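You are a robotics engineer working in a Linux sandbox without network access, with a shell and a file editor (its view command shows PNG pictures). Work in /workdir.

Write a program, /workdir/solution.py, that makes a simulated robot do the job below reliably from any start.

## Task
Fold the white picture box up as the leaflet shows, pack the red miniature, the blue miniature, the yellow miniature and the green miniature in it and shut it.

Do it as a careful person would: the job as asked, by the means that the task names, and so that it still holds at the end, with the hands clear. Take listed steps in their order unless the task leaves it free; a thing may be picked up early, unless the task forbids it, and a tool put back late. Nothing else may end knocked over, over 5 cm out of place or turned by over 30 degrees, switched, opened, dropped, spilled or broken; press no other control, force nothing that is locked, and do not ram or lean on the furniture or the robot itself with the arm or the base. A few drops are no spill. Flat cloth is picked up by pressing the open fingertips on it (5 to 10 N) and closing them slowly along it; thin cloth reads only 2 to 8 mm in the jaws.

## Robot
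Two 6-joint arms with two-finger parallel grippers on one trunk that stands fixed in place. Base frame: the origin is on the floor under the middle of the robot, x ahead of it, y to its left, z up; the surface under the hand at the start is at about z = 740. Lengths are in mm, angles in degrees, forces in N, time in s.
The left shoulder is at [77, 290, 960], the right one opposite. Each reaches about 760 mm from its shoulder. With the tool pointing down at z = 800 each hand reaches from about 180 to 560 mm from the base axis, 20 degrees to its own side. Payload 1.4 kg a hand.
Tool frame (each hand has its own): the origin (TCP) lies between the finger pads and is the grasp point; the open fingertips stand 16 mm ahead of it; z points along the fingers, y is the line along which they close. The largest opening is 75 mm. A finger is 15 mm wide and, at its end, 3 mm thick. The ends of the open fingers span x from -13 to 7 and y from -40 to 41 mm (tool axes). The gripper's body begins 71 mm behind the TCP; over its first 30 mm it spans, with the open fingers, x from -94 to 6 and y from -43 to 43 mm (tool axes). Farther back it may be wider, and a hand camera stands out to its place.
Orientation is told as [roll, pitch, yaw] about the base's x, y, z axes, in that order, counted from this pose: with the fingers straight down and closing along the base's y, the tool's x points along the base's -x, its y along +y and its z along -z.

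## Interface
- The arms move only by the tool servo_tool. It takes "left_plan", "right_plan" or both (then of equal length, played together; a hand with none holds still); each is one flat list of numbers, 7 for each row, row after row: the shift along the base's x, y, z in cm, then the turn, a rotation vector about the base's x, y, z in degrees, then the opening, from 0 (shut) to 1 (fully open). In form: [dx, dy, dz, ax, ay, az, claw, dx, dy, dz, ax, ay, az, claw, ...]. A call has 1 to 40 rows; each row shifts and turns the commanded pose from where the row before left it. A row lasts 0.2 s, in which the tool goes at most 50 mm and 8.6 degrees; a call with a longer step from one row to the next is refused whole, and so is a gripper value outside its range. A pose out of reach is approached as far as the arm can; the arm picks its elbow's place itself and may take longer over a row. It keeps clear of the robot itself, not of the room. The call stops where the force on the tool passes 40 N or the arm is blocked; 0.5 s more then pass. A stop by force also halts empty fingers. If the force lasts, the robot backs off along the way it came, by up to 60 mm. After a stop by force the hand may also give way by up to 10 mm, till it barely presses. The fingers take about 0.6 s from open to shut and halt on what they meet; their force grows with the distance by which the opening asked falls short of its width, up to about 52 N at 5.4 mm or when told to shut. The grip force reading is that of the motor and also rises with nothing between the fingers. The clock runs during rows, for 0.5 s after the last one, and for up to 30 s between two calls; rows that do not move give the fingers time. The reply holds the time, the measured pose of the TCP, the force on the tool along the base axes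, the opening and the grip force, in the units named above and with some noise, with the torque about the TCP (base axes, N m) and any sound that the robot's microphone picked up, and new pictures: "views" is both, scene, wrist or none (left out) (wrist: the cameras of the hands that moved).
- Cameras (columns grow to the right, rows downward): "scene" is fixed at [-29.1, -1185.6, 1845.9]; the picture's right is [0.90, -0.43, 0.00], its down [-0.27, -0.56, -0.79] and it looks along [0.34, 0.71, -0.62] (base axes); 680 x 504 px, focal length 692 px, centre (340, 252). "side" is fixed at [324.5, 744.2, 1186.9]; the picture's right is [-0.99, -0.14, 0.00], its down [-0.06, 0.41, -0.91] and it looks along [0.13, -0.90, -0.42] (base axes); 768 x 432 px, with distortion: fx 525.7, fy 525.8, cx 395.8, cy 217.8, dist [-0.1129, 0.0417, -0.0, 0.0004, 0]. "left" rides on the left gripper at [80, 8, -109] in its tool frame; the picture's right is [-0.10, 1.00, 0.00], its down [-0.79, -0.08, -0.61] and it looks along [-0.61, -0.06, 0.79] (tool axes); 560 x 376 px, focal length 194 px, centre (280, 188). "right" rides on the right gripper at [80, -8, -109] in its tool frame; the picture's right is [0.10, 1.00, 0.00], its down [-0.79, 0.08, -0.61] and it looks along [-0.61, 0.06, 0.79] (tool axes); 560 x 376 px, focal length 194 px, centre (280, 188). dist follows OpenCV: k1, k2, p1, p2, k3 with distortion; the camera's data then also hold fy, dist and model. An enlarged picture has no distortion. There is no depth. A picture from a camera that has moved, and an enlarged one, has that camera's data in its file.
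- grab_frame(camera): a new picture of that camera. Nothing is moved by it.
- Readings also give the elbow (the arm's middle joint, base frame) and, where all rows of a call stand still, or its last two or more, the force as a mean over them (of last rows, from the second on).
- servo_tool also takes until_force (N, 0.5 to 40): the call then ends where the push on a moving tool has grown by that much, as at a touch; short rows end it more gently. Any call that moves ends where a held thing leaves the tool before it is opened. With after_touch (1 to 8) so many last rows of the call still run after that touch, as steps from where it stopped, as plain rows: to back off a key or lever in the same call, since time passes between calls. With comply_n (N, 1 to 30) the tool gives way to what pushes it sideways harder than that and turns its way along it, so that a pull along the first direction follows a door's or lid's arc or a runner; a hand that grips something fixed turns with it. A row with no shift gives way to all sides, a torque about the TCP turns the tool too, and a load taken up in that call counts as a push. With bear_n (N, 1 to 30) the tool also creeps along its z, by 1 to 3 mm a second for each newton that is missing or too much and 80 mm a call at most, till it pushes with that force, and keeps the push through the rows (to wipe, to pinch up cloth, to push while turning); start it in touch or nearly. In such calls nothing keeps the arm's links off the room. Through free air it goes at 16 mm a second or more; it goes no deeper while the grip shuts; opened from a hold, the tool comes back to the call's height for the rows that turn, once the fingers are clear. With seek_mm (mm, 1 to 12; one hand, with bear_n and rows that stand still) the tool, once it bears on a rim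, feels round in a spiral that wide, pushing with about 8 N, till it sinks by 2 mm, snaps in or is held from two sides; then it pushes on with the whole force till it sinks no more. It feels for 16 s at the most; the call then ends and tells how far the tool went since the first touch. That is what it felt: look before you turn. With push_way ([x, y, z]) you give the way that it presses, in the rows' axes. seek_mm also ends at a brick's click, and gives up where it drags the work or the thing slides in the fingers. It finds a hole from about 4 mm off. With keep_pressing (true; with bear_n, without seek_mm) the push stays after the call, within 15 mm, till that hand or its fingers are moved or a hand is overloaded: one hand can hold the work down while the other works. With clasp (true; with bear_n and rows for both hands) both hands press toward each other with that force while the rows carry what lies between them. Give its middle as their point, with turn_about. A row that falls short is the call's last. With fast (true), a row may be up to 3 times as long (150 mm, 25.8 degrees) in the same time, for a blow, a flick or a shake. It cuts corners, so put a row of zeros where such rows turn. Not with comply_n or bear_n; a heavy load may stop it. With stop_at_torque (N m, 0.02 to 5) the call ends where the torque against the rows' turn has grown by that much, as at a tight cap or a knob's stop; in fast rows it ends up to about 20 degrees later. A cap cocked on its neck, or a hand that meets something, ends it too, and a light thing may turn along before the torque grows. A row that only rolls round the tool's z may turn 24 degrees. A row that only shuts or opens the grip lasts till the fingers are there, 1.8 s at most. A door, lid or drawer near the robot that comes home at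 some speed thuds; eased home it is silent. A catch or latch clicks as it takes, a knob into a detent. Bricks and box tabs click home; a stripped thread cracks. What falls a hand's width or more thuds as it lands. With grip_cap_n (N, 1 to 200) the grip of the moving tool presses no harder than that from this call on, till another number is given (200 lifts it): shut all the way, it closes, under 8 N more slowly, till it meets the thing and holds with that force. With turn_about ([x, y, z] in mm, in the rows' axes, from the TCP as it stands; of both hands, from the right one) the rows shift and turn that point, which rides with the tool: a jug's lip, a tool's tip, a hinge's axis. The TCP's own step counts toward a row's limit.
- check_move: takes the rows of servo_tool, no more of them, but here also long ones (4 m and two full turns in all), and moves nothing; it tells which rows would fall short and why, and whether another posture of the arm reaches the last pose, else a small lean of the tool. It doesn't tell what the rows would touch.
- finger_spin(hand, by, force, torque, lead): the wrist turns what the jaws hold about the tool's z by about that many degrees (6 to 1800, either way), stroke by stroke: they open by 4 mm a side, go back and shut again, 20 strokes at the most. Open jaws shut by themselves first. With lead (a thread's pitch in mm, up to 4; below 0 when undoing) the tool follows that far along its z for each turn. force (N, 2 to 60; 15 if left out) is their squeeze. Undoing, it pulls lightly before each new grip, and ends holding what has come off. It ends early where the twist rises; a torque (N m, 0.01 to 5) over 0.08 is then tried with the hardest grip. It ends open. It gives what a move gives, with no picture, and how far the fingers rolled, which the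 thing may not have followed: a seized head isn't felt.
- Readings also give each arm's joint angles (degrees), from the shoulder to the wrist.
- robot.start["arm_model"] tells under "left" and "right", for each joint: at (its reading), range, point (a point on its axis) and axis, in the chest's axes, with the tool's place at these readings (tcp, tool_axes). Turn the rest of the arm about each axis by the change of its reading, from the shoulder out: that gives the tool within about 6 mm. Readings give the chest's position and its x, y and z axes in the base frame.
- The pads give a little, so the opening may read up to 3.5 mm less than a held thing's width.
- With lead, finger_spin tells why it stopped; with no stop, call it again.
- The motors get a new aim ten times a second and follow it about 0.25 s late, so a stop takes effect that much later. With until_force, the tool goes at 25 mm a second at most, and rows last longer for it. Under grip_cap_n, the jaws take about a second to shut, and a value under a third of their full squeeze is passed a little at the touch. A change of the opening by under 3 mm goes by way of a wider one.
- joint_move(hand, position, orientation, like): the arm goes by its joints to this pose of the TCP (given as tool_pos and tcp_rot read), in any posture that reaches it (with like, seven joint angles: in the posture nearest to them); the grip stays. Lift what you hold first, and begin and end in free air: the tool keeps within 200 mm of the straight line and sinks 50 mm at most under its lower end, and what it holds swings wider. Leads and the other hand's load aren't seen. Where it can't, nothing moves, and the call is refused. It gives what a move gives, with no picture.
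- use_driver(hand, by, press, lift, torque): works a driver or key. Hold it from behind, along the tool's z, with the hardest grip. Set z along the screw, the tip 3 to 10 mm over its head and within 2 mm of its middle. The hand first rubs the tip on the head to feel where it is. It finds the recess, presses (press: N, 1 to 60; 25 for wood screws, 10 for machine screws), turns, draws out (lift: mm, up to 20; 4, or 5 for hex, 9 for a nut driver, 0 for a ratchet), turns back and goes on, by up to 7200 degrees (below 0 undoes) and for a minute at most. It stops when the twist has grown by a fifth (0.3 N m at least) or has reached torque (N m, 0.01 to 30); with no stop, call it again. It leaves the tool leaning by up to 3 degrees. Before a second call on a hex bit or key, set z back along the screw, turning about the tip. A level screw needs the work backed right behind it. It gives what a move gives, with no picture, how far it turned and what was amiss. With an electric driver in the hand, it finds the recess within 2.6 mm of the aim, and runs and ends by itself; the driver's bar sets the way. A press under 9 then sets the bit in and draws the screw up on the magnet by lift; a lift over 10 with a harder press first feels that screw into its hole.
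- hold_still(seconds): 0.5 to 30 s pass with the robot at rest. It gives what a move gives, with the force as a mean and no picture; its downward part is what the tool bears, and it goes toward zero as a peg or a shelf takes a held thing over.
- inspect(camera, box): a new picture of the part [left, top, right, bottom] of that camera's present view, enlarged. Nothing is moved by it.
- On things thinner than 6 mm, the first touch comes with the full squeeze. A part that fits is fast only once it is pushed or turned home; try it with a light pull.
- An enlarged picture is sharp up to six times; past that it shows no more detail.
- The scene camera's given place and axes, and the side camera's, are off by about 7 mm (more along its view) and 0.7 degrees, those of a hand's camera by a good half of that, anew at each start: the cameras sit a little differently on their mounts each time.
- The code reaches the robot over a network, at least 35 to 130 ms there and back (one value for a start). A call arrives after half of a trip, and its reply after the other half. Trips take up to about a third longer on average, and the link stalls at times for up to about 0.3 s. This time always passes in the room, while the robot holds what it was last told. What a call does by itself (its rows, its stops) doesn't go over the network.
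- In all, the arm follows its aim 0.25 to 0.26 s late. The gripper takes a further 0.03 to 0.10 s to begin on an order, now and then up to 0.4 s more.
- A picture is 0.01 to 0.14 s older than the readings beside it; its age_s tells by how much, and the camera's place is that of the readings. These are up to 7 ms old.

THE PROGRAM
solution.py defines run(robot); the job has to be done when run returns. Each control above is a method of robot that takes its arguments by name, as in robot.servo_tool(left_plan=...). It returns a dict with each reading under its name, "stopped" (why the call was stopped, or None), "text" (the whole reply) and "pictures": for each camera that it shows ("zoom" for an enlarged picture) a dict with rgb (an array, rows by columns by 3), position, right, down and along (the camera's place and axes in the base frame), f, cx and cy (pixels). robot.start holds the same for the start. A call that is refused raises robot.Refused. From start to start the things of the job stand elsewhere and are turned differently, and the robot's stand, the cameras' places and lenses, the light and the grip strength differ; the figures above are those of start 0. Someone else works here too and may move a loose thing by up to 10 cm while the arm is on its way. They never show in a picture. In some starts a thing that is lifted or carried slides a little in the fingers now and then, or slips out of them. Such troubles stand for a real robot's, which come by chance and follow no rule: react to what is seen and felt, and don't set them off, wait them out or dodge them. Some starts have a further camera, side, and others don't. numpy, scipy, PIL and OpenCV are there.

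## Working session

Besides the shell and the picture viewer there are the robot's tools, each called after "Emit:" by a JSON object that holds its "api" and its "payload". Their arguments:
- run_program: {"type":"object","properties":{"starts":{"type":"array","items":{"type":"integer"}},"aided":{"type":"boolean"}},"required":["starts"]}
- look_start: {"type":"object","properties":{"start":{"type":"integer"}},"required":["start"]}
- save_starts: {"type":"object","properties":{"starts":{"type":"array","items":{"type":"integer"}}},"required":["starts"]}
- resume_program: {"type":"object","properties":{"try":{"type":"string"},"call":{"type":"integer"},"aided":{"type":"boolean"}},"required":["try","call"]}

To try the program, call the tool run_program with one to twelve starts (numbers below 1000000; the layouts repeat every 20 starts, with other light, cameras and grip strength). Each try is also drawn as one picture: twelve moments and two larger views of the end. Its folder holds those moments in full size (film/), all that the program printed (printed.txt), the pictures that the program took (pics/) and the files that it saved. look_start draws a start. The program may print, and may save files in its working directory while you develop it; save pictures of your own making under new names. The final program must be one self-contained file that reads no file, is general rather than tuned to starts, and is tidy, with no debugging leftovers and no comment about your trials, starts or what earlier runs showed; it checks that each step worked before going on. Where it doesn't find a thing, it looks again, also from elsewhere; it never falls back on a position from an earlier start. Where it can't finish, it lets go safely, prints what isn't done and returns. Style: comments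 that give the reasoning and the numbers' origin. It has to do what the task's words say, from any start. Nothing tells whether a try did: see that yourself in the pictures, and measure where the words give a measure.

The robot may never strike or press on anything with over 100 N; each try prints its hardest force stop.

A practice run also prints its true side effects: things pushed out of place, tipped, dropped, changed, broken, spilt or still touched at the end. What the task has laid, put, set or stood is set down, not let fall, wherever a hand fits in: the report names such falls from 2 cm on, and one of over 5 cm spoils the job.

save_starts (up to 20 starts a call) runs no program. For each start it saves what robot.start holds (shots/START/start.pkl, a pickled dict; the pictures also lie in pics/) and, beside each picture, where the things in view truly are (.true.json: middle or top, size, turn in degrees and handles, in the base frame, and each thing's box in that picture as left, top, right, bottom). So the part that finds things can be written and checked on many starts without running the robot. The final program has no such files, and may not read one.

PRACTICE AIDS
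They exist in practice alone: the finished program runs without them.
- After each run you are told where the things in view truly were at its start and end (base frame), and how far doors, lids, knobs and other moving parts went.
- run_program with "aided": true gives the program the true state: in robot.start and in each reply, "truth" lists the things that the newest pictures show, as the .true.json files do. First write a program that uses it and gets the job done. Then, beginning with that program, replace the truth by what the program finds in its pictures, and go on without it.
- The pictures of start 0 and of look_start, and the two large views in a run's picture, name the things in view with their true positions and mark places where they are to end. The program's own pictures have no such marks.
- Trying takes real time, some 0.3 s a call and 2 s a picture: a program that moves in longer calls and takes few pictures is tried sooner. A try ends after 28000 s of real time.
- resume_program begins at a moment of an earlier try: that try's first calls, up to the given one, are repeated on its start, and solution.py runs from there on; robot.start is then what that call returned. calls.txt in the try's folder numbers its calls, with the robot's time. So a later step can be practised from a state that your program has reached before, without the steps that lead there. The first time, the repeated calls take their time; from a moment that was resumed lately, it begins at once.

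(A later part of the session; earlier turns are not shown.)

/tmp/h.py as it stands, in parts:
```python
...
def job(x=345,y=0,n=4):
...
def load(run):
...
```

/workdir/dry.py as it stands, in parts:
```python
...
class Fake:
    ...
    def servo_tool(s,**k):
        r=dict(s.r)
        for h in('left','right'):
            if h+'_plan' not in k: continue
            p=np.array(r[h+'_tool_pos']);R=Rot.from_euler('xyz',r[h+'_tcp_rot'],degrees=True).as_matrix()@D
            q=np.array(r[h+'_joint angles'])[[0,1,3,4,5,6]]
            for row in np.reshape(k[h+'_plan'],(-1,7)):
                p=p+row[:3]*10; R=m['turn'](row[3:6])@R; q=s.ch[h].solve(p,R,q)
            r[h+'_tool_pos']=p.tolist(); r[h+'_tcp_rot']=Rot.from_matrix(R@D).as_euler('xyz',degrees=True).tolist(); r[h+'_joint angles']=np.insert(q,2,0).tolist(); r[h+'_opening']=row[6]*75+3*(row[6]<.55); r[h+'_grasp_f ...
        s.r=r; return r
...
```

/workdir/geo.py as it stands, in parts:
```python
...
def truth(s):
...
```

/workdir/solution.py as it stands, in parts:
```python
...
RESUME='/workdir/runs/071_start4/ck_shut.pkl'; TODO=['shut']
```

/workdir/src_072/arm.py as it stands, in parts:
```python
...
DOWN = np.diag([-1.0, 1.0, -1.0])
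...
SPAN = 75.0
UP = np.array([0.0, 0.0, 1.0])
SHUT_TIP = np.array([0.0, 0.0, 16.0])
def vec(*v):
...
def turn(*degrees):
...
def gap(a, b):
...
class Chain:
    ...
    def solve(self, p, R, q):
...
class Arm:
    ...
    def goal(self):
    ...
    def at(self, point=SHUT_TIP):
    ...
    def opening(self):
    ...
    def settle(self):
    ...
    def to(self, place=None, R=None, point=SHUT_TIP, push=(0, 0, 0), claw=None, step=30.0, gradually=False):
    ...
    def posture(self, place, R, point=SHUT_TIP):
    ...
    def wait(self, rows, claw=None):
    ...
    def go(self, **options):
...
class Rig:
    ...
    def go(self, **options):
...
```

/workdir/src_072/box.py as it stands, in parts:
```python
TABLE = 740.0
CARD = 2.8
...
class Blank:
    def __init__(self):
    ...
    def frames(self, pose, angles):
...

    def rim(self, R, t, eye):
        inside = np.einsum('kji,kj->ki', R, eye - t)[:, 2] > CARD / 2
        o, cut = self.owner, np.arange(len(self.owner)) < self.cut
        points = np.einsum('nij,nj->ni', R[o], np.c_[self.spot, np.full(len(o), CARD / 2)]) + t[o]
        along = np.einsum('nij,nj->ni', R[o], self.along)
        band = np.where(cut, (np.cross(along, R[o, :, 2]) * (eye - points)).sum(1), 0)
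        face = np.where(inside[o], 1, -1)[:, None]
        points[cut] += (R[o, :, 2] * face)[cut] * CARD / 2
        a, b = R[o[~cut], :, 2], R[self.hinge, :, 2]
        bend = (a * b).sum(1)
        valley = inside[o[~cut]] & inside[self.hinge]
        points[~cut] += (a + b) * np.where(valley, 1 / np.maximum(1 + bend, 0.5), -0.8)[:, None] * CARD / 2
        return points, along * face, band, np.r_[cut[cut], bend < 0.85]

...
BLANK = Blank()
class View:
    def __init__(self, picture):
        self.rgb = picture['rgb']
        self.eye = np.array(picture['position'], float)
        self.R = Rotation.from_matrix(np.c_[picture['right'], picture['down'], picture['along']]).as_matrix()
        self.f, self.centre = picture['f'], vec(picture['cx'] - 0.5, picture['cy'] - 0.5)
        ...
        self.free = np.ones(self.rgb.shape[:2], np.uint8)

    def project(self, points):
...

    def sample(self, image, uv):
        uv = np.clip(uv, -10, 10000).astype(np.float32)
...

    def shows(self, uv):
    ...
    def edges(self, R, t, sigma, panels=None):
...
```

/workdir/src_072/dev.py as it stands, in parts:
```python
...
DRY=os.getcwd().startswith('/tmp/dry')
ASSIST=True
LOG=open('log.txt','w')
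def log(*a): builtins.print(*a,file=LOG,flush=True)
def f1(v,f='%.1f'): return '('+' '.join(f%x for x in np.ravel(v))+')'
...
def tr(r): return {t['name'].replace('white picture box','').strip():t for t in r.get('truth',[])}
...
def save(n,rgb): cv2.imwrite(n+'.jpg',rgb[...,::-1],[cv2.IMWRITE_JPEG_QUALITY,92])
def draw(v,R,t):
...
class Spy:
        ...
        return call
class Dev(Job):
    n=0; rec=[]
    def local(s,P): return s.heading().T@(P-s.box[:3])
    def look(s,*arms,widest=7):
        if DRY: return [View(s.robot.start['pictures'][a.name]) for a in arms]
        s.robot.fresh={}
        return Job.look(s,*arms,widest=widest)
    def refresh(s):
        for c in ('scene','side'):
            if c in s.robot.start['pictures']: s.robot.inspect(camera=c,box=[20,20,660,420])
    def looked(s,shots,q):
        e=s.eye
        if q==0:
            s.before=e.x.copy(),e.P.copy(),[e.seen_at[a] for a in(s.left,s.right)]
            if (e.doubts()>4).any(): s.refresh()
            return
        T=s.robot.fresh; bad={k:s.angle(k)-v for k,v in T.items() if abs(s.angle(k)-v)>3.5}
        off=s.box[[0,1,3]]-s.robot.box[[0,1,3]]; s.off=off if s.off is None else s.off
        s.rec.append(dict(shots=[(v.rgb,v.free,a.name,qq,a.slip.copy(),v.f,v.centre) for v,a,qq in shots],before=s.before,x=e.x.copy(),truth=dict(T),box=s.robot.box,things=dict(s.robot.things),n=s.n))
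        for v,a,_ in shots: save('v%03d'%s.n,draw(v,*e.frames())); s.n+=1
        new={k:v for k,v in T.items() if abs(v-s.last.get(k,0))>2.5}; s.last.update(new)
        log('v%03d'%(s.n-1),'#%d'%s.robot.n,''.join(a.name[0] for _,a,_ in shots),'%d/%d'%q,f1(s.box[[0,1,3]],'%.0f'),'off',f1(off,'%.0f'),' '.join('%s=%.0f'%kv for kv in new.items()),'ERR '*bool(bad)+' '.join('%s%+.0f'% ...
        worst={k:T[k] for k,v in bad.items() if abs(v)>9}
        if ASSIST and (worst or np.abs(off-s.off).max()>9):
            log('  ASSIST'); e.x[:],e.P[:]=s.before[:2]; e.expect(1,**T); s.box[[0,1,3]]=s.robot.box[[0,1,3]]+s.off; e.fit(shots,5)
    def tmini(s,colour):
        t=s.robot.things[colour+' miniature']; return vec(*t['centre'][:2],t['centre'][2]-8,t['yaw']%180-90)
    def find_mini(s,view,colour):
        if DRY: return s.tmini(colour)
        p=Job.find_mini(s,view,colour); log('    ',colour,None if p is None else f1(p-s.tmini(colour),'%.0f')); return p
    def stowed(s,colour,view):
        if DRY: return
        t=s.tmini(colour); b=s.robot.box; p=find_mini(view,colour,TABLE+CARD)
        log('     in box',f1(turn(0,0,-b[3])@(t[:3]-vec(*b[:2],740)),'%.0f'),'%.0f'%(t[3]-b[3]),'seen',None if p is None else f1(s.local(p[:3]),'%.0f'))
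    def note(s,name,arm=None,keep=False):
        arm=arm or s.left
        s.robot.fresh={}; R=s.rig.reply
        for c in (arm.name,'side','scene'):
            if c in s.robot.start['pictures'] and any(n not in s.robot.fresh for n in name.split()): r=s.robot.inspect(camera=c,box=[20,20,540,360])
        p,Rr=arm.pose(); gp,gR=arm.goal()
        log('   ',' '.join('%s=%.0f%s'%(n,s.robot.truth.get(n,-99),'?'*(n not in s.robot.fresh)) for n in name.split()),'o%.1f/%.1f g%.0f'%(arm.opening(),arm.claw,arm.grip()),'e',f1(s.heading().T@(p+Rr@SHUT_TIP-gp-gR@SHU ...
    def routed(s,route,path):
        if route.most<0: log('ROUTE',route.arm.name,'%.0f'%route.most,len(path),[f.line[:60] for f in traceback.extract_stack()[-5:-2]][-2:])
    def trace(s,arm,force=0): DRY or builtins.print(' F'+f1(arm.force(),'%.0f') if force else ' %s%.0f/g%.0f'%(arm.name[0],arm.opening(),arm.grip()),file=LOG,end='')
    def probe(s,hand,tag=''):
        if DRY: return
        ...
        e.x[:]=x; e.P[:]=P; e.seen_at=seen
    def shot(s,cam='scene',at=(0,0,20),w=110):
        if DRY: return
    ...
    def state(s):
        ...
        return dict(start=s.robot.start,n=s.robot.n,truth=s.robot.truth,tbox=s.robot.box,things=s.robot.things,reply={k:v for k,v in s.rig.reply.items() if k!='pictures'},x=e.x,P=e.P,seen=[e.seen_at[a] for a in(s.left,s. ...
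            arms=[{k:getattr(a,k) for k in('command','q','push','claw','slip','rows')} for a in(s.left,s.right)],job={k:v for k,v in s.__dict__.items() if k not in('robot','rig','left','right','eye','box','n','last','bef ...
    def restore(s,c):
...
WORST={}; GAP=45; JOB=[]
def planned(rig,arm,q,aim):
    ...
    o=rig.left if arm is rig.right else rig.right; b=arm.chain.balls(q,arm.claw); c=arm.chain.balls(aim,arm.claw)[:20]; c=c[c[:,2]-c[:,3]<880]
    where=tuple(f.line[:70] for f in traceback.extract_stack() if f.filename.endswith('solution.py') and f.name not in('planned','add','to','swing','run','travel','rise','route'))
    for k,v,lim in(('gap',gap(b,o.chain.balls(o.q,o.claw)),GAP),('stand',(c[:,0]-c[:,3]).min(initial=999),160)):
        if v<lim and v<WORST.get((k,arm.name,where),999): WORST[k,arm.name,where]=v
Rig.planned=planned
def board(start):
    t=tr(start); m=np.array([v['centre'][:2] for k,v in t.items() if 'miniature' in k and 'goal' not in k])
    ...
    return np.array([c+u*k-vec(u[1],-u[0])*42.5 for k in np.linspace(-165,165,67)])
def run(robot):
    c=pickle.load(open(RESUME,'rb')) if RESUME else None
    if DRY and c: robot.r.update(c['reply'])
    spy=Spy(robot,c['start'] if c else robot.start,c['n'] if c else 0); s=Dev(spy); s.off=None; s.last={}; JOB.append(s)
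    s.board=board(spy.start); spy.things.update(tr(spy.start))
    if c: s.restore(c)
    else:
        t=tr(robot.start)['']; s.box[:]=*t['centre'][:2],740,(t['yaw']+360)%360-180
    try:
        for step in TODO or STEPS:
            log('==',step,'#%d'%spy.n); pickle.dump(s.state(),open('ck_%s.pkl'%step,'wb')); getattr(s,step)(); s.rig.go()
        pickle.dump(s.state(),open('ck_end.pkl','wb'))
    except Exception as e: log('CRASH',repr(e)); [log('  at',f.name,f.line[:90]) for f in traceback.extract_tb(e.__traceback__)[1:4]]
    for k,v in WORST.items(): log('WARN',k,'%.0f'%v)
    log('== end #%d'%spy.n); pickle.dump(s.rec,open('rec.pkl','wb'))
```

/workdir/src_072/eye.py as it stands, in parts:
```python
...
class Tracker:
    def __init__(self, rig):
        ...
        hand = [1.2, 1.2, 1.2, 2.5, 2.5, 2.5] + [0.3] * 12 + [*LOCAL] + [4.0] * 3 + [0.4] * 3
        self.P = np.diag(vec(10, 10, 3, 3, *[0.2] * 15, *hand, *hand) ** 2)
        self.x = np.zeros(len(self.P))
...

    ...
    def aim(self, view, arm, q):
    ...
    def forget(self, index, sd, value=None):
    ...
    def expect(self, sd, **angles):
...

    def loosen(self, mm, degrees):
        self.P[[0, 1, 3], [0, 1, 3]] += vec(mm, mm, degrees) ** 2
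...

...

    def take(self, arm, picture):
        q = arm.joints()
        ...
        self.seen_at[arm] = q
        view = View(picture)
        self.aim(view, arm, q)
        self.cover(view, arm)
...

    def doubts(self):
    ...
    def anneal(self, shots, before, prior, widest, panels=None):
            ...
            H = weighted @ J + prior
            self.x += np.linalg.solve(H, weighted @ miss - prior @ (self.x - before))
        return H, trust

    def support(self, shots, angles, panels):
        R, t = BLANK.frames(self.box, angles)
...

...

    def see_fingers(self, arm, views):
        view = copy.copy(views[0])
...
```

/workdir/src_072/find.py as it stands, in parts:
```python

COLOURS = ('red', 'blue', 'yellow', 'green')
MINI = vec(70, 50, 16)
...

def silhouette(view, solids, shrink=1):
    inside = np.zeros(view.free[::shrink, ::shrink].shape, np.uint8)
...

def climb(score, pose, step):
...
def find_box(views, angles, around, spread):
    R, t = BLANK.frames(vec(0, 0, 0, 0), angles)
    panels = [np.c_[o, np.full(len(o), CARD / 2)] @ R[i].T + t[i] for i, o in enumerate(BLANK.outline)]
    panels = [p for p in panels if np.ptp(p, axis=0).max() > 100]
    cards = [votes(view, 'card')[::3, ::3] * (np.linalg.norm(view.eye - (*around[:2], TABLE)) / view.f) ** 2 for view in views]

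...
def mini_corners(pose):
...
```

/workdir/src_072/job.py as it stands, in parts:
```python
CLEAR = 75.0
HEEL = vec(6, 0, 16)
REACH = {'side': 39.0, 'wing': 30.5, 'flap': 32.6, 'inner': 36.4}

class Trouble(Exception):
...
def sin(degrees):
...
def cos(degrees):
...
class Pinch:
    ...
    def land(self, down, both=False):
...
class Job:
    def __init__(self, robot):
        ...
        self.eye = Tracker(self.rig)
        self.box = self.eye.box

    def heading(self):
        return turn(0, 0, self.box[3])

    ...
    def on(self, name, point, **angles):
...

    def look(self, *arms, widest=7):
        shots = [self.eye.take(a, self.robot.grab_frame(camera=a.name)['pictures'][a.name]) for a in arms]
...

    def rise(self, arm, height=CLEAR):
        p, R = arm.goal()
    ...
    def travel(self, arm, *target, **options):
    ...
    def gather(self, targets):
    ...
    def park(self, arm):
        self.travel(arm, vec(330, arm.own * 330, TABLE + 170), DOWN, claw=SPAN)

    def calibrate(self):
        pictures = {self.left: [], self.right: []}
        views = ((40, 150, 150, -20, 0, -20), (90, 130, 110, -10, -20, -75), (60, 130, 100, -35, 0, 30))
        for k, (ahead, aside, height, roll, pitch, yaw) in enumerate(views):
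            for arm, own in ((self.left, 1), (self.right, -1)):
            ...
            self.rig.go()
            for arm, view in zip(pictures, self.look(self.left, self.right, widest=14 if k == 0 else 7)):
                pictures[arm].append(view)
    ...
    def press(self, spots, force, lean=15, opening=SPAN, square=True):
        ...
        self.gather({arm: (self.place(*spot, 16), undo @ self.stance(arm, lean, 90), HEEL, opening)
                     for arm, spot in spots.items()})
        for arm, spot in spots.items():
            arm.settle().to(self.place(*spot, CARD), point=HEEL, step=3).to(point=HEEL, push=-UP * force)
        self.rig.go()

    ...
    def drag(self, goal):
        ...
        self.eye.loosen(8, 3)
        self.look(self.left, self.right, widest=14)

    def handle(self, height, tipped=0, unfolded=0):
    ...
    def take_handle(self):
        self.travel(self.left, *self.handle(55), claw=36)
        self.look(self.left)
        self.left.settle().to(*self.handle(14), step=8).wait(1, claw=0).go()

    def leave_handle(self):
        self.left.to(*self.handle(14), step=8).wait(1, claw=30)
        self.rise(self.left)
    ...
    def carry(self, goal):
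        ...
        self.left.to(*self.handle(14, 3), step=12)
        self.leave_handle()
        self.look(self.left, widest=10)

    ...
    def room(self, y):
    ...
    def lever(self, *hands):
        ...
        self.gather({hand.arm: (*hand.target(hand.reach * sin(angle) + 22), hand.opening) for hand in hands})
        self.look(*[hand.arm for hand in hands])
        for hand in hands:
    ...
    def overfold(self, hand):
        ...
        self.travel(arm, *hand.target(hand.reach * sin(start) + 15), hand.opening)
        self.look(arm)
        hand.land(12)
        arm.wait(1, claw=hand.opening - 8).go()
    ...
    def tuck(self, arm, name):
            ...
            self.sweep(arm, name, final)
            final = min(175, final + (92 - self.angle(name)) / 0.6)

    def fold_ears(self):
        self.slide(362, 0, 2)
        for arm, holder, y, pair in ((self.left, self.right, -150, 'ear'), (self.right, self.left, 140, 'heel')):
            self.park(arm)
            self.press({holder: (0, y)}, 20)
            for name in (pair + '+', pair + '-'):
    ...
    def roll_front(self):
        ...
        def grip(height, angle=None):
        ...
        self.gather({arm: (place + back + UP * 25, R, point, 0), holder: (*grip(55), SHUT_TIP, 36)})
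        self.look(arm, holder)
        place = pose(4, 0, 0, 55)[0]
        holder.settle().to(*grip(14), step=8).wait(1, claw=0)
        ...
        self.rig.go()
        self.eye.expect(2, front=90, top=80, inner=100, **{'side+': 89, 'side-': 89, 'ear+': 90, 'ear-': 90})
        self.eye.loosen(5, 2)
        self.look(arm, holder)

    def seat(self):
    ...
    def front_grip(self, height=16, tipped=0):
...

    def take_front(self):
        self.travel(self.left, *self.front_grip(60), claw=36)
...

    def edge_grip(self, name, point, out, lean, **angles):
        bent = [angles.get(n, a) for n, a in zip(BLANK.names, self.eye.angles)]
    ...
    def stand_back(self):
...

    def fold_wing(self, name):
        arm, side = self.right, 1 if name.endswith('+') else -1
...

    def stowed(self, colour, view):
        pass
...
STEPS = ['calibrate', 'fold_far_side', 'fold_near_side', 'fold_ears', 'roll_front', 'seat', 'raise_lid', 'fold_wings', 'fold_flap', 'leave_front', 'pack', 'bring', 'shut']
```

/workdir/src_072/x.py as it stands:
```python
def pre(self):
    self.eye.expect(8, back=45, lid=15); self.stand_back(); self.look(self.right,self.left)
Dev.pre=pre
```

```bash
cd /workdir && python3 - <<'E'
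def sub(path,pairs):
    s=open(path).read()
    for a,b in pairs:
        assert s.count(a)==1,(path,s.count(a),a[:70])
        s=s.replace(a,b)
    open(path,'w').write(s)
def between(path,a,b,new):
    s=open(path).read(); i=s.index(a); k=s.index(b,i) if b else len(s)
    open(path,'w').write(s[:i]+new+s[k:])
open('/tmp/ed.py','w').write('''
def sub(path,pairs):
    path='/workdir/src/'+path; s=open(path).read()
    for a,b in pairs:
        assert s.count(a)==1,(path,s.count(a),a[:70])
        s=s.replace(a,b)
    open(path,'w').write(s)
def between(path,a,b,new):
    path='/workdir/src/'+path; s=open(path).read(); i=s.index(a); k=s.index(b,i) if b else len(s)
    open(path,'w').write(s[:i]+new+s[k:])
''')
exec(open('/tmp/ed.py').read())
sub('box.py',[("""    def rim(self, R, t, eye):""","""    def corners(self, R, t):
        return [np.c_[o, np.full(len(o), CARD / 2)] @ R[i].T + t[i] for i, o in enumerate(self.outline)]

    def rim(self, R, t, eye):"""),
("""    def __init__(self, picture):
        self.rgb = picture['rgb']""","""    def __init__(self, picture, tint=(0, 0)):
        self.rgb, self.tint = picture['rgb'], tint"""),
("""    def sample(self, image, uv):""","""    def chroma(self):
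        level = np.log(self.smooth + 8)
        return level[..., ::2] - level[..., 1:2] - self.tint

    def sample(self, image, uv):""")])
sub('eye.py',[("np.diag(vec(10, 10, 3, 3,","np.diag(vec(18, 18, 3, 7,"),
("    def take(self, arm, picture):","    def take(self, arm, view):"),
("        view = View(picture)\n",""),
("""    def loosen(self""","""    def relocate(self, x, y, yaw):
        for index, sd, value in ((0, 18, x), (1, 18, y), (3, 7, yaw)):
            self.forget(index, sd, value)

    def loosen(self"""),
("        return H, trust\n","        return np.linalg.inv(H)\n"),
("LOCAL = ","GOOD, FAIR, POOR = 0.62, 0.5, 0.33\nLOCAL = ")])
between('eye.py',"    def support(","    def see_fingers",'''    def support(self, shots, angles, panels=None):
        R, t = BLANK.frames(self.box, angles)
        trust, size = np.hstack([view.edges(R, t, 1.7, panels)[4:] for view, _, _ in shots])
        return ((trust - 0.35) * size).sum(), ((trust > 0.4).sum() + 10) / (len(trust) + 18)

    def scan(self, shots, unsure, spread):
        beam = [(0.0, self.angles.copy())]
        for i, doubt in zip(np.flatnonzero(unsure), self.doubts()[unsure]):
            later = unsure & BLANK.moves[:, i] & (np.arange(len(unsure)) > i)
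            panels = BLANK.moves[:, i] & ~BLANK.moves[:, later].any(1)
            out = np.cross(UP, BLANK.axis[i])[:2]
            reach = np.abs((BLANK.spot[panels[BLANK.owner]] - BLANK.pivot[i, :2]) @ out).max()
            offs = np.arange(-spread * doubt, spread * doubt, np.degrees(2.5 / max(reach, 20)))
            tries = []
            for score, angles in beam:
                for off in offs[np.abs(angles[i] + offs - 50) < 70]:
                    bent = angles.copy()
                    bent[i] += off
                    tries.append((score + self.support(shots, bent, panels)[0] - min((off / doubt) ** 2, 6), bent))
            beam = sorted(tries, key=lambda entry: -entry[0])[:8 if later.any() else 1]
        self.angles[:] = beam[0][1]

    def fit(self, shots):
        before, prior = self.x.copy(), np.linalg.inv(self.P)
        unsure = self.doubts() > 4
        loose = BLANK.moves[:, unsure].any(1)
        strays = before + np.random.default_rng(0).normal(size=(6, len(before))) @ np.linalg.cholesky(self.P).T
        fits = []
        for self.x[:], widest in [(before, 7), (before, 14), *((x, 7) for x in strays)]:
            P = self.anneal(shots, before, prior, widest, ~loose)
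            score, share = self.support(shots, self.angles, ~loose)
            fits.append((score - (self.x - before) @ prior @ (self.x - before) / 2, share, self.x.copy(), P))
            _, share, x, P = max(fits, key=lambda fit: fit[0])
            if len(fits) > 1 and share > GOOD:
                break
        self.x[:] = x
        for spread in (3, 25) if unsure.any() else ():
            self.x[:] = x
            self.scan(shots, unsure, spread)
            centre = np.where(np.isin(np.arange(len(x)), 4 + np.flatnonzero(unsure)), self.x, before)
            P = self.anneal(shots, centre, prior, 2.5)
            if min(self.support(shots, self.angles, BLANK.moves[:, i])[1] for i in np.flatnonzero(unsure)) > FAIR:
                break
        for shot in shots:
            self.aim(*shot)
        return *self.support(shots, self.angles), self.x.copy(), P

''')
sub('eye.py',[("""            self.x += np.linalg.solve(H, weighted @ miss - prior @ (self.x - before))
""","""            self.x += np.linalg.solve(H, weighted @ miss - prior @ (self.x - before))
        for shot in shots:
            self.aim(*shot)
"""),("""        for shot in shots:
            self.aim(*shot)
        return *self.support""","""        return *self.support""")])
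between('find.py',"COLOURS =","def silhouette",'''CHROMA = {'red': vec(0.96, 0.01), 'blue': vec(-0.19, 0.6), 'yellow': vec(0.22, -0.72), 'green': vec(-0.43, -0.27)}
MINI = vec(70, 50, 16)
BOARD_TOP = TABLE + 6


def table_tint(view):
    uv = view.project(np.array([(x, y, TABLE) for x in range(240, 680, 12) for y in range(-450, 500, 12)]))
    columns, rows = uv[view.shows(uv)].astype(int).T
    chroma = view.chroma()[rows, columns][view.smooth[rows, columns, 1] > 50]
    return np.median(chroma[chroma[:, 0] < np.percentile(chroma[:, 0], 45)], 0)


def card_votes(view):
    return np.where(view.smooth[..., 1] < 70, -0.2, np.where(view.chroma() @ (0.9, 0.45) > 0.085, 1, -1)) * view.free


def colour_votes(view, colour):
    own = CHROMA[colour] / (CHROMA[colour] @ CHROMA[colour])
    along, across = view.chroma() @ own, view.chroma() @ (-own[1], own[0])
    match = (along > 0.5) & (np.abs(across) < 0.45 * along)
    return (cv2.morphologyEx(match.astype(np.uint8), cv2.MORPH_CLOSE, np.ones((5, 5), np.uint8)) * 2.0 - 1) * view.free


''')
sub('find.py',[("""    R, t = BLANK.frames(vec(0, 0, 0, 0), angles)
    panels = [np.c_[o, np.full(len(o), CARD / 2)] @ R[i].T + t[i] for i, o in enumerate(BLANK.outline)]
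    panels = [p for p in panels if""","""    panels = [p for p in BLANK.corners(*BLANK.frames(vec(0, 0, 0, 0), angles)) if"""),("votes(view, 'card')","card_votes(view)")])
between('find.py',"def find_mini",None,'''def find_mini(view, colour, frames, floor=BOARD_TOP):
    votes = colour_votes(view, colour)
    _, _, stats, middles = cv2.connectedComponentsWithStats((votes > 0).astype(np.uint8))

    def outline(pose):
        return silhouette(view, [mini_corners(vec(*pose[:2], floor, pose[2]))])
    for k in 1 + np.argsort(-stats[1:, cv2.CC_STAT_AREA])[:6]:
        ray = view.R @ vec(*(middles[k] - view.centre) / view.f, 1)
        middle = view.eye + ray * (floor + 12 - view.eye[2]) / min(ray[2], -0.01)
        if not (200 < middle[0] < 780 and abs(middle[1]) < 550):
            continue
        screens = [corners for corners, R in zip(BLANK.corners(*frames), frames[0])
                   if (view.eye - corners[0]) @ R[:, 2] * (middle - corners[0]) @ R[:, 2] < 0]
        vote = np.where(silhouette(view, screens), np.maximum(votes, 0), votes)
        if not 0.4 < stats[k, cv2.CC_STAT_AREA] / max(1, outline((*middle[:2], 0)).sum()) < 1.7:
            continue
        best, pose = max((climb(lambda pose: vote[outline(pose)].sum(), vec(*middle[:2], yaw), vec(4, 4, 8))
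                          for yaw in (0, -45, 45, 90)), key=lambda found: found[0])
        if best > 0.4 * outline(pose).sum():
            return vec(*pose[:2], floor, (pose[2] + 90) % 180 - 90)
    return None
''')
sub('find.py',[("(view.eye - corners[0]) @ R[:, 2] * (middle - corners[0]) @ R[:, 2] < 0","((view.eye - corners[0]) @ R[:, 2]) * ((middle - corners[0]) @ R[:, 2]) < 0")])

sub('job.py',[("""        self.box = self.eye.box
""","""        self.box = self.eye.box
        self.arms = self.left, self.right
        self.tints, self.minis, self.packed, self.board = {}, {}, {}, np.zeros((0, 2))
""")])
between('job.py',"    def look(self","    def rise",'''    def view(self, camera):
        return View(self.robot.grab_frame(camera=camera)['pictures'][camera], self.tints[camera])

    def doubt_lid(self):
        self.eye.expect(8, back=self.angle('back'), lid=self.angle('lid'))

    def look(self, *arms):
        eye = self.eye
        views = [self.view(arm.name) for arm in arms]
        shots = [eye.take(arm, view) for arm, view in zip(arms, views)]
        eye.loosen(3, 1.5)
        x, P = eye.x.copy(), eye.P.copy()
        self.looked(shots, None)
        fits = []
        for guess in ('as known', 'lid moved', 'box moved'):
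            eye.x[:], eye.P = x, P.copy()
            if guess == 'lid moved':
                self.doubt_lid()
            if guess == 'box moved':
                eye.relocate(*find_box([self.view('scene'), *views], eye.angles, self.box[[0, 1, 3]], (120, 120, 36)))
            score, *rest = eye.fit(shots)
            fits.append((score - 10 * len(fits), *rest))
            _, share, eye.x[:], eye.P = max(fits, key=lambda fit: fit[0])
            if share > FAIR:
                break
        for shot in shots:
            eye.aim(*shot)
        self.looked(shots, fits)
        if share < POOR:
            eye.x[:], eye.P = x, P
            raise Trouble('the box is not to be seen')
        return views

    def sight(self, *arms):
        before = self.box.copy()
        views = self.look(*arms)
        if (np.abs(self.box - before) > (15, 15, 15, 8)).any():
            raise Trouble('the box has moved')
        return views

    def overview(self, aside=0):
        self.gather({arm: (vec(430, aside + arm.own * 130, TABLE + 230), turn(0, -20, 0) @ DOWN, SHUT_TIP, SPAN) for arm in self.arms})
        return self.look(*self.arms)

    def check(self, name, least):
        for aside in (0, 110):
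            if self.eye.doubts()[BLANK.names.index(name)] > 6:
                self.let_go()
                self.overview(aside)
        if self.angle(name) < least:
            raise Trouble('the %s stands at %.0f degrees' % (name, self.angle(name)))

    def let_go(self):
        self.rig.go()
        for arm in self.arms:
            if arm.at()[2] < TABLE + CLEAR - 10 or arm.grip() > 5:
                arm.to(step=3).wait(1, claw=min(SPAN, arm.opening() + 22) if arm.opening() > 1 else 0)
                try:
                    p, R = arm.goal()
                    arm.to(p - R[:, 2] * 25, step=10)
                    self.rise(arm)
                except Unreachable:
                    pass
                arm.go()

''')
sub('job.py',[("vec(330, arm.own * 330, TABLE + 170)","vec(330, arm.own * 360, TABLE + 235)"),
("""    def calibrate(self):
""","""    def locate(self):
        views = {name: View(self.robot.start['pictures'][name]) for name in ('scene', 'left', 'right')}
        for arm in self.arms:
            self.eye.take(arm, views[arm.name])
        for name, view in views.items():
            view.tint = self.tints[name] = table_tint(view)
        self.box[2] = TABLE
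        self.eye.relocate(*find_box(views.values(), self.eye.angles, vec(370, 50, 0), (150, 240, 48)))

    def calibrate(self):
"""),
("for k, (ahead, aside, height, roll, pitch, yaw) in enumerate(views):","for ahead, aside, height, roll, pitch, yaw in views:"),
("self.look(self.left, self.right, widest=14 if k == 0 else 7)","self.look(*self.arms)"),
("""                     for arm, spot in spots.items()})
        for arm, spot in spots.items():
""","""                     for arm, spot in spots.items()})
        self.sight(*spots)
        for arm, spot in spots.items():
"""),
("self.look(self.left, self.right, widest=14)","self.look(*self.arms)"),
("""claw=36)
        self.look(self.left)
        self.left.settle().to(*self.handle(14), step=8).wait(1, claw=0).go()
""","""claw=36)
        self.sight(self.left)
        self.left.settle().to(*self.handle(14), step=8).wait(1, claw=0).go()
        if self.left.opening() < 1:
            raise Trouble('the far side is not in the fingers')
"""),
("""        self.leave_handle()
        self.look(self.left, widest=10)""","""        self.leave_handle()
        self.look(self.left)"""),
("self.look(*[hand.arm for hand in hands])","self.sight(*[hand.arm for hand in hands])"),
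("""        self.look(arm)
        hand.land(12)""","""        self.sight(arm)
        hand.land(12)"""),
("self.look(self.left, widest=10)","self.look(self.left)"),
("""        self.look(arm)
        arm.settle().to(spot(start), step=8)""","""        self.sight(arm)
        arm.settle().to(spot(start), step=8)"""),
("""            final = min(175, final + (92 - self.angle(name)) / 0.6)
""","""            final = min(175, final + (92 - self.angle(name)) / 0.6)
        self.check(name, 80)
"""),
("""            self.park(arm)
            self.press({holder""","""            if min(self.angle(pair + '+'), self.angle(pair + '-')) > 86:
                continue
            self.park(arm)
            self.press({holder"""),
("""        self.look(arm, holder)
        place = pose(4""","""        self.sight(arm, holder)
        place = pose(4"""),
("""        self.eye.expect(2, front=90, top=80, inner=100, **{'side+': 89, 'side-': 89, 'ear+': 90, 'ear-': 90})
        self.eye.loosen(5, 2)
        self.look(arm, holder)
""","""        self.eye.expect(2, top=80, inner=100, **{'side+': 89, 'side-': 89, 'ear+': 90, 'ear-': 90})
        self.eye.expect(7, front=90)
        self.eye.loosen(5, 2)
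        self.look(arm, holder)
        self.check('front', 80)
"""),
("""        self.look(arm)
        arm.settle().to(self.place(0, 91, 44)""","""        self.sight(arm)
        arm.settle().to(self.place(0, 91, 44)""")])
between('job.py',"    def take_front","    def edge_grip",'''    def holds_front(self):
        return self.left.claw == 6 and 6.5 < self.left.opening() < 13

    def take_front(self):
        self.park(self.right)
        self.travel(self.left, *self.front_grip(60), claw=36)
        self.sight(self.left)
        self.left.settle().to(*self.front_grip(), step=8).wait(1, claw=6).to(push=-UP * 14).go()
        if not self.holds_front():
            raise Trouble('the front wall is not in the fingers')

    def stands(self, x, y, yaw):
        return (np.abs(self.box[[0, 1, 3]] - (x, y, yaw)) < (12, 20, 7)).all()

    def hold_at(self, x, y, yaw, lifted=8):
        if not self.holds_front():
            self.take_front()
        if self.stands(x, y, yaw):
            return
        self.left.to(*self.front_grip(16 + lifted, -1), step=8)
        self.box[[0, 1, 3]] = x, y, yaw
        self.left.to(*self.front_grip(16 + lifted, -1), step=8).to(*self.front_grip(), step=4).to(push=-UP * 14).go()
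        self.eye.loosen(6, 3)
        self.look(self.left, self.right)
        if not self.holds_front():
            raise Trouble('the front wall has slipped from the fingers')

    def opened(self):
        return self.angle('back') + self.angle('lid')

    def raise_lid(self):
        arm, start = self.right, self.opened()
        def pose(bent):
            back = min(bent, 90)
            return (self.on('lid', (0, np.interp(bent, (30, 70), (-332, -295)), -2), back=back, lid=bent - back),
                    self.heading() @ turn(np.interp(bent, (55, 120), (55, 35)), 0, 0) @ DOWN)
        if start > 47:
            return
        self.hold_at(360, 20, 0)
        under = max(1.5, start - 8)
        back = self.heading() @ vec(0, -45, 0)
        self.travel(arm, pose(under)[0] + back + UP * 20, pose(under)[1], claw=0)
        self.sight(arm, self.left)
        place = pose(under)[0]
        arm.settle().to(place + back, step=8)
        if start < 10:
            self.left.to(*self.front_grip(16, 9), step=3).go()
        arm.to(place, step=8).go()
        self.left.to(*self.front_grip(), step=3).to(push=-UP * 14).go()
        for bent in np.arange(125, under + 5, -5)[::-1]:
            arm.to(*pose(bent), step=20)
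        self.rig.go()
        self.rig.reply = self.robot.hold_still(seconds=10)
        self.note('back lid flap top', arm)
        for bent in range(115, 40, -10):
            arm.to(*pose(bent), step=20)
        self.rig.go()
        self.eye.expect(8, back=45, lid=15)
        self.look_at_lid()
        if self.opened() < 47:
            raise Trouble('the lid does not stay up')

''')
between('job.py',"    def fold_wing(self","    def looked",'''    def grip_edge(self, pose, hover):
        self.travel(self.right, *pose(hover), claw=50)
        self.sight(self.right)
        self.right.settle().to(*pose(0), step=10).wait(1, claw=0).go()
        if self.right.opening() < 1:
            self.doubt_lid()
            raise Trouble('the edge of the lid is not in the fingers')

    def fold_wing(self, name):
        arm, side = self.right, 1 if name.endswith('+') else -1
        def pose(angle, off=0):
            return self.edge_grip(name, (side * (110 + off * sin(10)), -285 - off * cos(10)), side, 10, **{name: angle})
        start = self.angle(name)
        if start > 81:
            return
        self.raise_lid()
        self.hold_at(345, 65, -20)
        self.grip_edge(lambda off: pose(start, off), 50)
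        for angle in np.arange(start + 10, 150, 7):
            arm.to(*pose(angle))
        arm.to(*pose(152)).go()
        self.rig.reply = self.robot.hold_still(seconds=15)
        self.note('back lid flap ' + name, arm)
        for angle in range(145, 84, -10):
            arm.to(*pose(angle))
        arm.wait(1, claw=22).to(*pose(85, 55), step=15).go()
        self.eye.expect(8, **{name: 85})
        self.look_at_lid()
        self.check(name, 81)

    def look_at_lid(self):
        self.doubt_lid()
        self.stand_back()
        self.look(self.right, self.left)

    def fold_near_wing(self):
        self.fold_wing('wing-')

    def fold_far_wing(self):
        self.fold_wing('wing+')

    def fold_flap(self):
        arm, start = self.right, self.angle('flap')
        def pose(angle, lowered=0, off=0):
            return self.edge_grip('flap', (-off * sin(35), -329 - off * cos(35)), 1, -35, flap=angle,
                                  back=self.angle('back') - lowered)
        if start > 52:
            return
        self.hold_at(335, 20, 20)
        self.grip_edge(lambda off: pose(start, 0, off), 55)
        low = max(0, self.opened() - 36)
        for angle in np.arange(112, start + 4, -8)[::-1]:
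            arm.to(*pose(angle, min(low, (angle - start) / 2)))
        self.rig.go()
        self.rig.reply = self.robot.hold_still(seconds=10)
        self.note('back lid flap', arm)
        for angle in range(104, 63, -8):
            arm.to(*pose(angle, low * np.interp(angle, (64, 104), (0.5, 1))))
        arm.wait(1, claw=30).to(*pose(64, low / 2, 60), step=15).go()
        self.eye.expect(8, flap=65, back=self.angle('back') - low / 2)
        self.look_at_lid()
        self.check('flap', 52)

    def put_box(self, x, y):
        if not self.stands(x, y, 0):
            self.hold_at(x, y, 0, 2 if self.packed else 8)
        if self.holds_front():
            self.left.to(step=3).wait(1, claw=36)
            self.rise(self.left)
            self.rig.go()

    def note_mini(self, colour, pose):
        self.minis[colour] = pose
        local = self.heading().T @ (pose[:3] - self.box[:3])
        self.packed.pop(colour, None)
        if np.abs(local[:2]).max() < 80:
            self.packed[colour] = vec(*local[:2], (pose[3] - self.box[3] + 90) % 180 - 90)

    def survey(self):
        missing = set(CHROMA)
        for aside in (0, 110, -110):
            views = self.overview(aside)
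            for colour in list(missing):
                found = [(np.linalg.norm(pose[:3] - view.eye), pose) for view in views
                         for pose in [self.find_mini(view, colour)] if pose is not None]
                if found:
                    self.note_mini(colour, min(found, key=lambda entry: entry[0])[1])
                    missing.remove(colour)
            if not missing:
                return
        raise Trouble('the %s miniature is not to be seen' % missing.pop())

    def find_board(self):
        self.survey()
        poses = np.array(list(self.minis.values()))
        heading = turn(0, 0, np.median(poses[:, 3]))[:2, :2]
        self.board = np.array([pose[:2] + heading @ (-42.5, y) for pose in poses for y in range(-45, 46, 5)])
        self.row = np.median(poses, 0)

    def find_mini(self, view, colour, floor=BOARD_TOP):
        return find_mini(view, colour, self.eye.frames(), floor)

    def mini_grip(self, pose, tilt, height=0):
        heading = turn(0, 0, pose[3])
        return pose[:3] + heading @ vec(-5 - 0.3 * height, 0, 2 + 6 * sin(tilt) + height), heading @ turn(0, -tilt, 0) @ DOWN

    def reach_for(self, pose):
        for spare in (15, 4):
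            for tilt in range(6, 40, 3):
                for arm in sorted(self.arms, key=lambda arm: -arm.own * pose[1]):
                    try:
                        if min(arm.chain.room(arm.posture(*self.mini_grip(pose + (ahead, 0, 0, 0), tilt, height)))
                               for height in (0, 55) for ahead in (0, spare)) > 3:
                            return arm, tilt
                    except Unreachable:
                        pass
        raise Trouble('a miniature is out of reach')

    def pick(self, colour):
        for _ in range(3):
            known = self.minis[colour]
            arm, tilt = self.reach_for(known)
            self.park(self.right if arm is self.left else self.left)
            self.travel(arm, *self.mini_grip(known, tilt, 50), claw=SPAN)
            pose = self.find_mini(self.look(arm)[0], colour)
            if pose is None:
                break
            self.minis[colour] = pose
            if np.abs(pose - known).max() < 12:
                arm.settle().to(*self.mini_grip(pose, tilt, 18), step=10).go()
                arm.settle().to(*self.mini_grip(pose, tilt), step=5).wait(1, claw=44).go()
                p, R = arm.pose()
                arm.to(*self.mini_grip(pose, tilt, 58), step=10).go()
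                return arm, tilt, R.T @ (pose[:3] - p) * (1, 0, 1)
        raise Trouble('the %s miniature has moved' % colour)

    def free_slot(self):
        def space(slot):
            return min((np.max(np.abs(slot - other[:2]) / (70, 64)) for other in self.packed.values()), default=2)
        return max(SLOTS, key=lambda slot: min(space(slot), 0.95))

    def stow(self, colour):
        slot = self.free_slot()
        arm, tilt, foot = self.pick(colour)
        def over(height):
            return self.place(*slot, CARD + height), self.heading() @ turn(0, -tilt, 0) @ DOWN, foot
        def held():
            if not 45 < arm.opening() < 56:
                raise Trouble('the %s miniature is not in the fingers' % colour)
        for _ in range(3):
            held()
            before = self.box.copy()
            self.travel(arm, *over(60))
            view, = self.look(arm)
            if np.abs(self.box - before).max() < 12:
                break
        held()
        p, R = arm.pose()
        seen = self.find_mini(view, colour, arm.at(foot)[2])
        if seen is not None:
            self.in_hand(R.T @ (seen[:3] - p) - foot)
            foot = R.T @ (seen[:3] - p) * (1, 0, 1)
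        arm.settle().to(*over(20), step=8).go()
        arm.settle().to(*over(0), step=3).to(point=foot, push=-UP * 3).go()
        self.note('', arm)
        arm.wait(2, claw=58).to(*over(70), step=10).go()
        self.packed[colour] = vec(*slot, 0)
        self.stowed(colour)

    def pack(self):
        self.put_box(max(360, self.row[0] - 172), np.clip(self.row[1] - 15, -100, 120))
        self.survey()
        for colour in CHROMA:
            if colour not in self.packed:
                self.stow(colour)
        self.survey()
        if len(self.packed) < len(CHROMA):
            raise Trouble('a miniature lies outside the box')

    def shut(self):
        arm, horn = self.right, self.left
        def pose(bent):
            back = min(bent, 90)
            return (self.on('lid', (0, np.interp(bent, (55, 110), (-305, -235)), -2), back=back, lid=bent - back),
                    self.heading() @ turn(np.interp(bent, (55, 165), (55, 28)), 0, 0) @ DOWN)
        corner = vec(0, -17, 7)
        def guide(tilt, height=0, drawn=0):
            R = self.heading() @ turn(-tilt, 0, 0) @ DOWN
            return self.place(0, 88.2, 42 + height) - R[:, 2] * drawn, R, corner
        def press(bent, force):
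            arm.to(*pose(bent), push=self.heading() @ vec(0, sin(bent), cos(bent)) * force, step=5)
        self.put_box(np.clip(self.box[0], 350, 375), np.clip(self.box[1], 0, 40))
        start = self.opened()
        self.travel(horn, *guide(52, 20), claw=34)
        self.travel(arm, self.on('lid', (0, np.interp(start, (55, 110), (-305, -235)), -30)), pose(start)[1], claw=0)
        self.sight(horn, arm)
        horn.settle().to(*guide(52), step=3).to(point=corner, push=-UP * 3).go()
        for bent in np.arange(start - 10, 135, 6):
            arm.to(*pose(bent), step=15)
        for bent in (140, 148, 155, 160, 164):
            press(bent, 2.5)
        self.rig.go()
        self.note('back lid flap wing+ wing-', arm)
        for tilt, force in ((44, 3), (36, 2), (28, 1), (15, 0)):
            horn.to(*guide(tilt), -UP * force, step=3)
        self.rig.go()
        self.note('back lid flap')
        for bent, force in ((167, 5), (170, 7), (172, 9), (174, 10)):
            press(bent, force)
        self.rig.go()
        self.note('back lid flap', arm)
        horn.to(*guide(22), step=3).to(*guide(24, 0, 30), step=4).to(*guide(35, 20, 70), step=15).go()
        press(180, 15)
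        arm.wait(10).go()
        self.note('back lid flap wing+ wing-', arm)
        height = arm.at()[2] - TABLE
        arm.to(step=3)
        self.rise(arm, 150)
        self.rig.go()
        self.eye.expect(4.5, back=87, lid=93)
        self.eye.expect(2, flap=85)
        self.overview()
        if height > 45 or self.opened() < 165:
            self.eye.expect(8, flap=60)
            raise Trouble('the lid does not stay shut')

    def attempt(self, step):
        for tries in range(6):
            try:
                if tries:
                    self.let_go()
                    self.overview()
                step()
                return self.rig.go() or True
            except (Trouble, Unreachable) as trouble:
                self.troubled(trouble)
        return False

    def troubled(self, trouble):
        print(trouble)

    def in_hand(self, off):
        pass

''')
between('job.py',"    def stowed(self","    def routed","    def stowed(self, colour):\n        pass\n\n")
between('job.py',"STEPS =",None,"STEPS = ['locate', 'calibrate', 'find_board', 'fold_far_side', 'fold_near_side', 'fold_ears', 'roll_front', 'seat', 'raise_lid', 'fold_near_wing', 'fold_far_wing', 'fold_flap', 'pack', 'shut']\n")
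sub('job.py',[("REACH = {","SLOTS = vec((39, -32), (-39, -32), (39, 32), (-39, 32))\nREACH = {")])

between('dev.py',"class Dev(Job)","    def routed",'''class Dev(Job):
    n=0; rec=[]
    def local(s,P): return s.heading().T@(P-s.box[:3])
    def look(s,*arms):
        if DRY: s.eye.P[range(4,19),range(4,19)]=1; return [View(s.robot.start['pictures'][a.name]) for a in arms]
        s.robot.fresh={}
        return Job.look(s,*arms)
    def looked(s,shots,fits):
        e=s.eye
        if fits is None:
            s.before=e.x.copy(),e.P.copy(),[e.seen_at[a] for a in(s.left,s.right)]
            return
        T=s.robot.fresh; bad={k:s.angle(k)-v for k,v in T.items() if abs(s.angle(k)-v)>4.5}
        off=s.box[[0,1,3]]-s.robot.box[[0,1,3]]; jump=s.off is None or np.abs(off-s.off).max()>4; s.off=off
        s.rec.append(dict(shots=[(v.rgb,v.free,a.name,qq,a.slip.copy(),v.f,v.centre) for v,a,qq in shots],before=s.before,x=e.x.copy(),truth=dict(T),box=s.robot.box,things=dict(s.robot.things),n=s.n,tints=s.tints))
        for v,a,_ in shots: save('v%03d'%s.n,draw(v,*e.frames())); s.n+=1
        new={k:v for k,v in T.items() if abs(v-s.last.get(k,0))>3.5}; s.last.update(new)
        log('v%03d'%(s.n-1),'#%d'%s.robot.n,''.join(a.name[0] for _,a,_ in shots),'/'.join('%.2f'%f[1] for f in fits),f1(s.box[[0,1,3]],'%.0f'),('off'+f1(off,'%.0f'))*int(jump),' '.join('%s=%.0f'%kv for kv in new.items()),'ERR '*bool(bad)+' '.join('%s%+.0f'%kv for kv in bad.items()))
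    def tmini(s,colour):
        t=s.robot.things[colour+' miniature']; return vec(*t['centre'][:2],t['centre'][2]-8,t['yaw']%180-90)
    def find_mini(s,view,colour,floor=BOARD_TOP):
        if DRY: return None if floor!=BOARD_TOP else vec(*s.place(*s.packed[colour][:2],3),0) if colour in s.packed else s.tmini(colour)
        p=Job.find_mini(s,view,colour,floor); builtins.print(' '+colour[0]+('-' if p is None else f1((p-s.tmini(colour))[[0,1,3]]-(*s.off[:2],0),'%.0f')),end='',file=LOG); return p
    def in_hand(s,off): log(' in hand',f1(off,'%.0f'))
    def stowed(s,colour):
        if DRY: return
        s.robot.inspect(camera='side',box=[20,20,660,420])
        t=s.tmini(colour); b=s.robot.box
        log('     in box',f1(turn(0,0,-b[3])@(t[:3]-vec(*b[:2],740)),'%.0f'),'%.0f'%(t[3]-b[3]))
    def troubled(s,e):
        log('TROUBLE #%d'%s.robot.n,repr(e),[f.name for f in traceback.extract_tb(e.__traceback__)[1:5]]); s.bad=getattr(s,'bad',0)+1
        pickle.dump(s.state(),open('ck_t%d.pkl'%s.robot.n,'wb'))
        if s.bad>MAXBAD: raise RuntimeError('enough')
    def note(s,name,arm=None,keep=False):
        arm=arm or s.left
        s.robot.fresh={}; R=s.rig.reply
        if name and NOTES: s.robot.inspect(camera='side' if s.noted%2 else 'side',box=[20,20,660,420])
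        p,Rr=arm.pose(); gp,gR=arm.goal()
        log('   ',' '.join('%s=%.0f%s'%(n,s.robot.truth.get(n,-99),'?'*(n not in s.robot.fresh)) for n in name.split()),'o%.1f g%.0f'%(arm.opening(),arm.grip()),'e',f1(s.heading().T@(p+Rr@SHUT_TIP-gp-gR@SHUT_TIP),'%.0f'),'F',f1(R[arm.name+'_force'],'%.0f'))
'''.replace("'side' if s.noted%2 else 'side'","'side'"))
between('dev.py',"    def probe(","    def shot","    def probe(s,hand,tag=''): s.note(hand.name,hand.arm)\n")
between('dev.py',"def board(start)",None,'''def run(robot):
    c=pickle.load(open(RESUME,'rb')) if RESUME else None; t0=time.time()
    if DRY and c: robot.r.update(c['reply'])
    spy=Spy(robot,c['start'] if c else robot.start,c['n'] if c else 0); s=Dev(spy); s.off=None; s.last={}; JOB.append(s)
    spy.things.update(tr(spy.start))
    if c: s.restore(c); s.bad=0
    try:
        for step in TODO or STEPS:
            log('==',step,'#%d'%spy.n,time.strftime('%H:%M:%S'),'t=%.0f'%s.rig.reply['time']); pickle.dump(s.state(),open('ck_%s.pkl'%step,'wb'))
            if not s.attempt(getattr(s,step)): log('GAVE UP'); break
        pickle.dump(s.state(),open('ck_end.pkl','wb'))
    except Exception as e: log('CRASH',repr(e)); [log('  at',f.name,f.line[:90]) for f in traceback.extract_tb(e.__traceback__)[-3:]]
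    for k,v in WORST.items(): log('WARN',k,'%.0f'%v)
    log('== end #%d'%spy.n,time.strftime('%H:%M:%S')); pickle.dump(s.rec,open('rec.pkl','wb'))
''')
sub('dev.py',[("ASSIST=True","NOTES=True; MAXBAD=5; import time"),("'robot','rig','left','right',","'robot','rig','left','right','arms',"),
("    for k,v,lim in(('gap'","    card=np.vstack([d@R.T+t for d,R,t in zip(BLANK.dots,*JOB[0].eye.frames())]); card=np.c_[card,np.zeros(len(card))]\n    for k,v,lim in(('armcard',gap(b[12:],card),5),('gap'"),
("'rise','route'))","'rise','route','attempt','gather','<lambda>'))"),("f.line[:70]","f.name")])
E
echo > src/x.py; sed -i 's/row\[6\]\*75+3\*(row\[6\]<.55)/row[6]*75+3*(row[6]<.6)/' dry.py; ./mk 4; grep == /tmp/dry/log.txt
```

```text
dry ok
    back=-0 lid=0 flap=-99? o3.0 g15 e (-13 -20 -33) F (0 0 0)
    back=-0 lid=0 flap=-99? wing+=0 wing-=-99? o3.0 g15 e (-24 -41 -51) F (0 0 0)
WARN ('gap', 'right', ('fold_far_side', 'crease', 'lever')) 20
WARN ('gap', 'left', ('fold_far_side', 'crease', 'lever', 'land')) 20
WARN ('gap', 'right', ('fold_far_side', 'crease', 'lever', 'land')) 20
WARN ('gap', 'right', ('fold_far_side', 'crease', 'lever', 'tilt')) 20
WARN ('gap', 'left', ('fold_far_side', 'crease', 'lever', 'twist')) 18
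WARN ('gap', 'right', ('fold_far_side', 'crease', 'lever', 'twist')) 18
WARN ('gap', 'left', ('fold_far_side', 'crease', 'lever', 'leave')) 19
WARN ('gap', 'right', ('fold_far_side', 'crease', 'lever', 'leave')) 22
WARN ('stand', 'right', ('fold_near_wing', 'fold_wing', 'grip_edge')) 158
WARN ('armcard', 'right', ('fold_flap',)) -19
== locate #0 06:57:26 t=0
== calibrate #0 06:57:28 t=0
== find_board #3 06:57:28 t=0
== fold_far_side #5 06:57:28 t=0
== fold_near_side #68 06:57:29 t=0
== fold_ears #100 06:57:29 t=0
== roll_front #152 06:57:30 t=0
== seat #198 06:57:31 t=0
== raise_lid #202 06:57:31 t=0
== fold_near_wing #215 06:57:31 t=0
== fold_far_wing #223 06:57:32 t=0
== fold_flap #230 06:57:32 t=0
== pack #238 06:57:32 t=0
== shut #280 06:57:34 t=0
== end #300 06:57:35
```

```bash
cd /workdir && cat > dryall <<'E'
#!/bin/bash
cd /workdir; for n in ${@:-$(seq 0 19)}; do python3 dry.py $n >/dev/null 2>&1 || echo "$n failed"; grep -E "TROUBLE|CRASH|ROUTE|WARN|GAVE|  at " /tmp/dry/log.txt | grep -v -E "gap.*'lever'|armcard.*fold_flap|stand.*grip_edge.* 15[5-9]" | uniq | cut -c1-150 | sed "s/^/$n: /" | head -7; done
E
chmod +x dryall; ./dryall; cat > /tmp/c2.py <<'E'
exec(open('/tmp/h.py').read())
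sys.path.insert(0,'/workdir'); import geo,time
for n in [*range(20),*range(120,140)]:
    j=job(n=n); T=geo.truth(n); j.locate()
    b=[v for k,v in T.items() if k.strip()=='white picture box'][0]; tb=vec(*b['centre'][:2],(b['yaw']+360)%360-180)
    print(n,(j.box[[0,1,3]]-tb).round().astype(int),end='; ')
E
python3 /tmp/c2.py
```

```text
5: TROUBLE #250 Unreachable('no posture for [ 389. -132.  832.]') ['pack', 'stow', 'to', 'add']
5: TROUBLE #263 Unreachable('no posture for [ 389. -132.  832.]') ['pack', 'stow', 'to', 'add']
5: TROUBLE #276 Unreachable('no posture for [ 389. -132.  832.]') ['pack', 'stow', 'to', 'add']
5: TROUBLE #289 Unreachable('no posture for [ 389. -132.  832.]') ['pack', 'stow', 'to', 'add']
5: TROUBLE #302 Unreachable('no posture for [ 389. -132.  832.]') ['pack', 'stow', 'to', 'add']
5: TROUBLE #315 Unreachable('no posture for [ 389. -132.  832.]') ['pack', 'stow', 'to', 'add']
5: CRASH RuntimeError('enough')
14: WARN ('stand', 'left', ('fold_ears', 'tuck', 'sweep')) 151
14: WARN ('stand', 'right', ('fold_ears', 'tuck', 'sweep')) 151
15: WARN ('gap', 'left', ('fold_far_side', 'crease', 'slide', 'drag')) 34
15: WARN ('gap', 'right', ('fold_far_side', 'crease', 'slide', 'drag')) 44
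16: TROUBLE #241 Unreachable('left joints [33. 77. 16. 88. 89. 34.]') ['pack', 'put_box', 'rise', 'to']
0 [-11  11   1]; 1 [ -8 -20   3]; 2 [ 3 -7  1]; 3 [ -2 -20  -1]; 4 [-7  8  1]; 5 [11 -4  1]; 6 [ 2 -4  2]; 7 [-8 10 -1]; 8 [ 7 -1 -2]; 9 [-10  25   3]; 10 [-4 -2  2]; 11 [  6 -20   0]; 12 [8 9 1]; 13 [-14  14   2]; 14 [ -4 -20   0]; 15 [18 19  0]; 16 [15 -3 -2]; 17 [-2  6  0]; 18 [-6  3  1]; 19 [-10   0   1]; 120 [ 2  9 -1]; 121 [-13   5  -6]; 122 [-1 -4  2]; 123 [-9 -5  1]; 124 [-16   3   0]; 125 [-10   1   2]; 126 [ 7 -2  1]; 127 [-15  17  -2]; 128 [ 3 -4  0]; 129 [ 0 10  1]; 130 [ 0 -7  1]; 131 [11  2 -3]; 132 [2 9 0]; 133 [8 6 1]; 134 [  1 -10   0]; 135 [14 14  0]; 136 [15 -3 -1]; 137 [  6 -15  10]; 138 [ 6  1 -4]; 139 [0 5 1]; 
```

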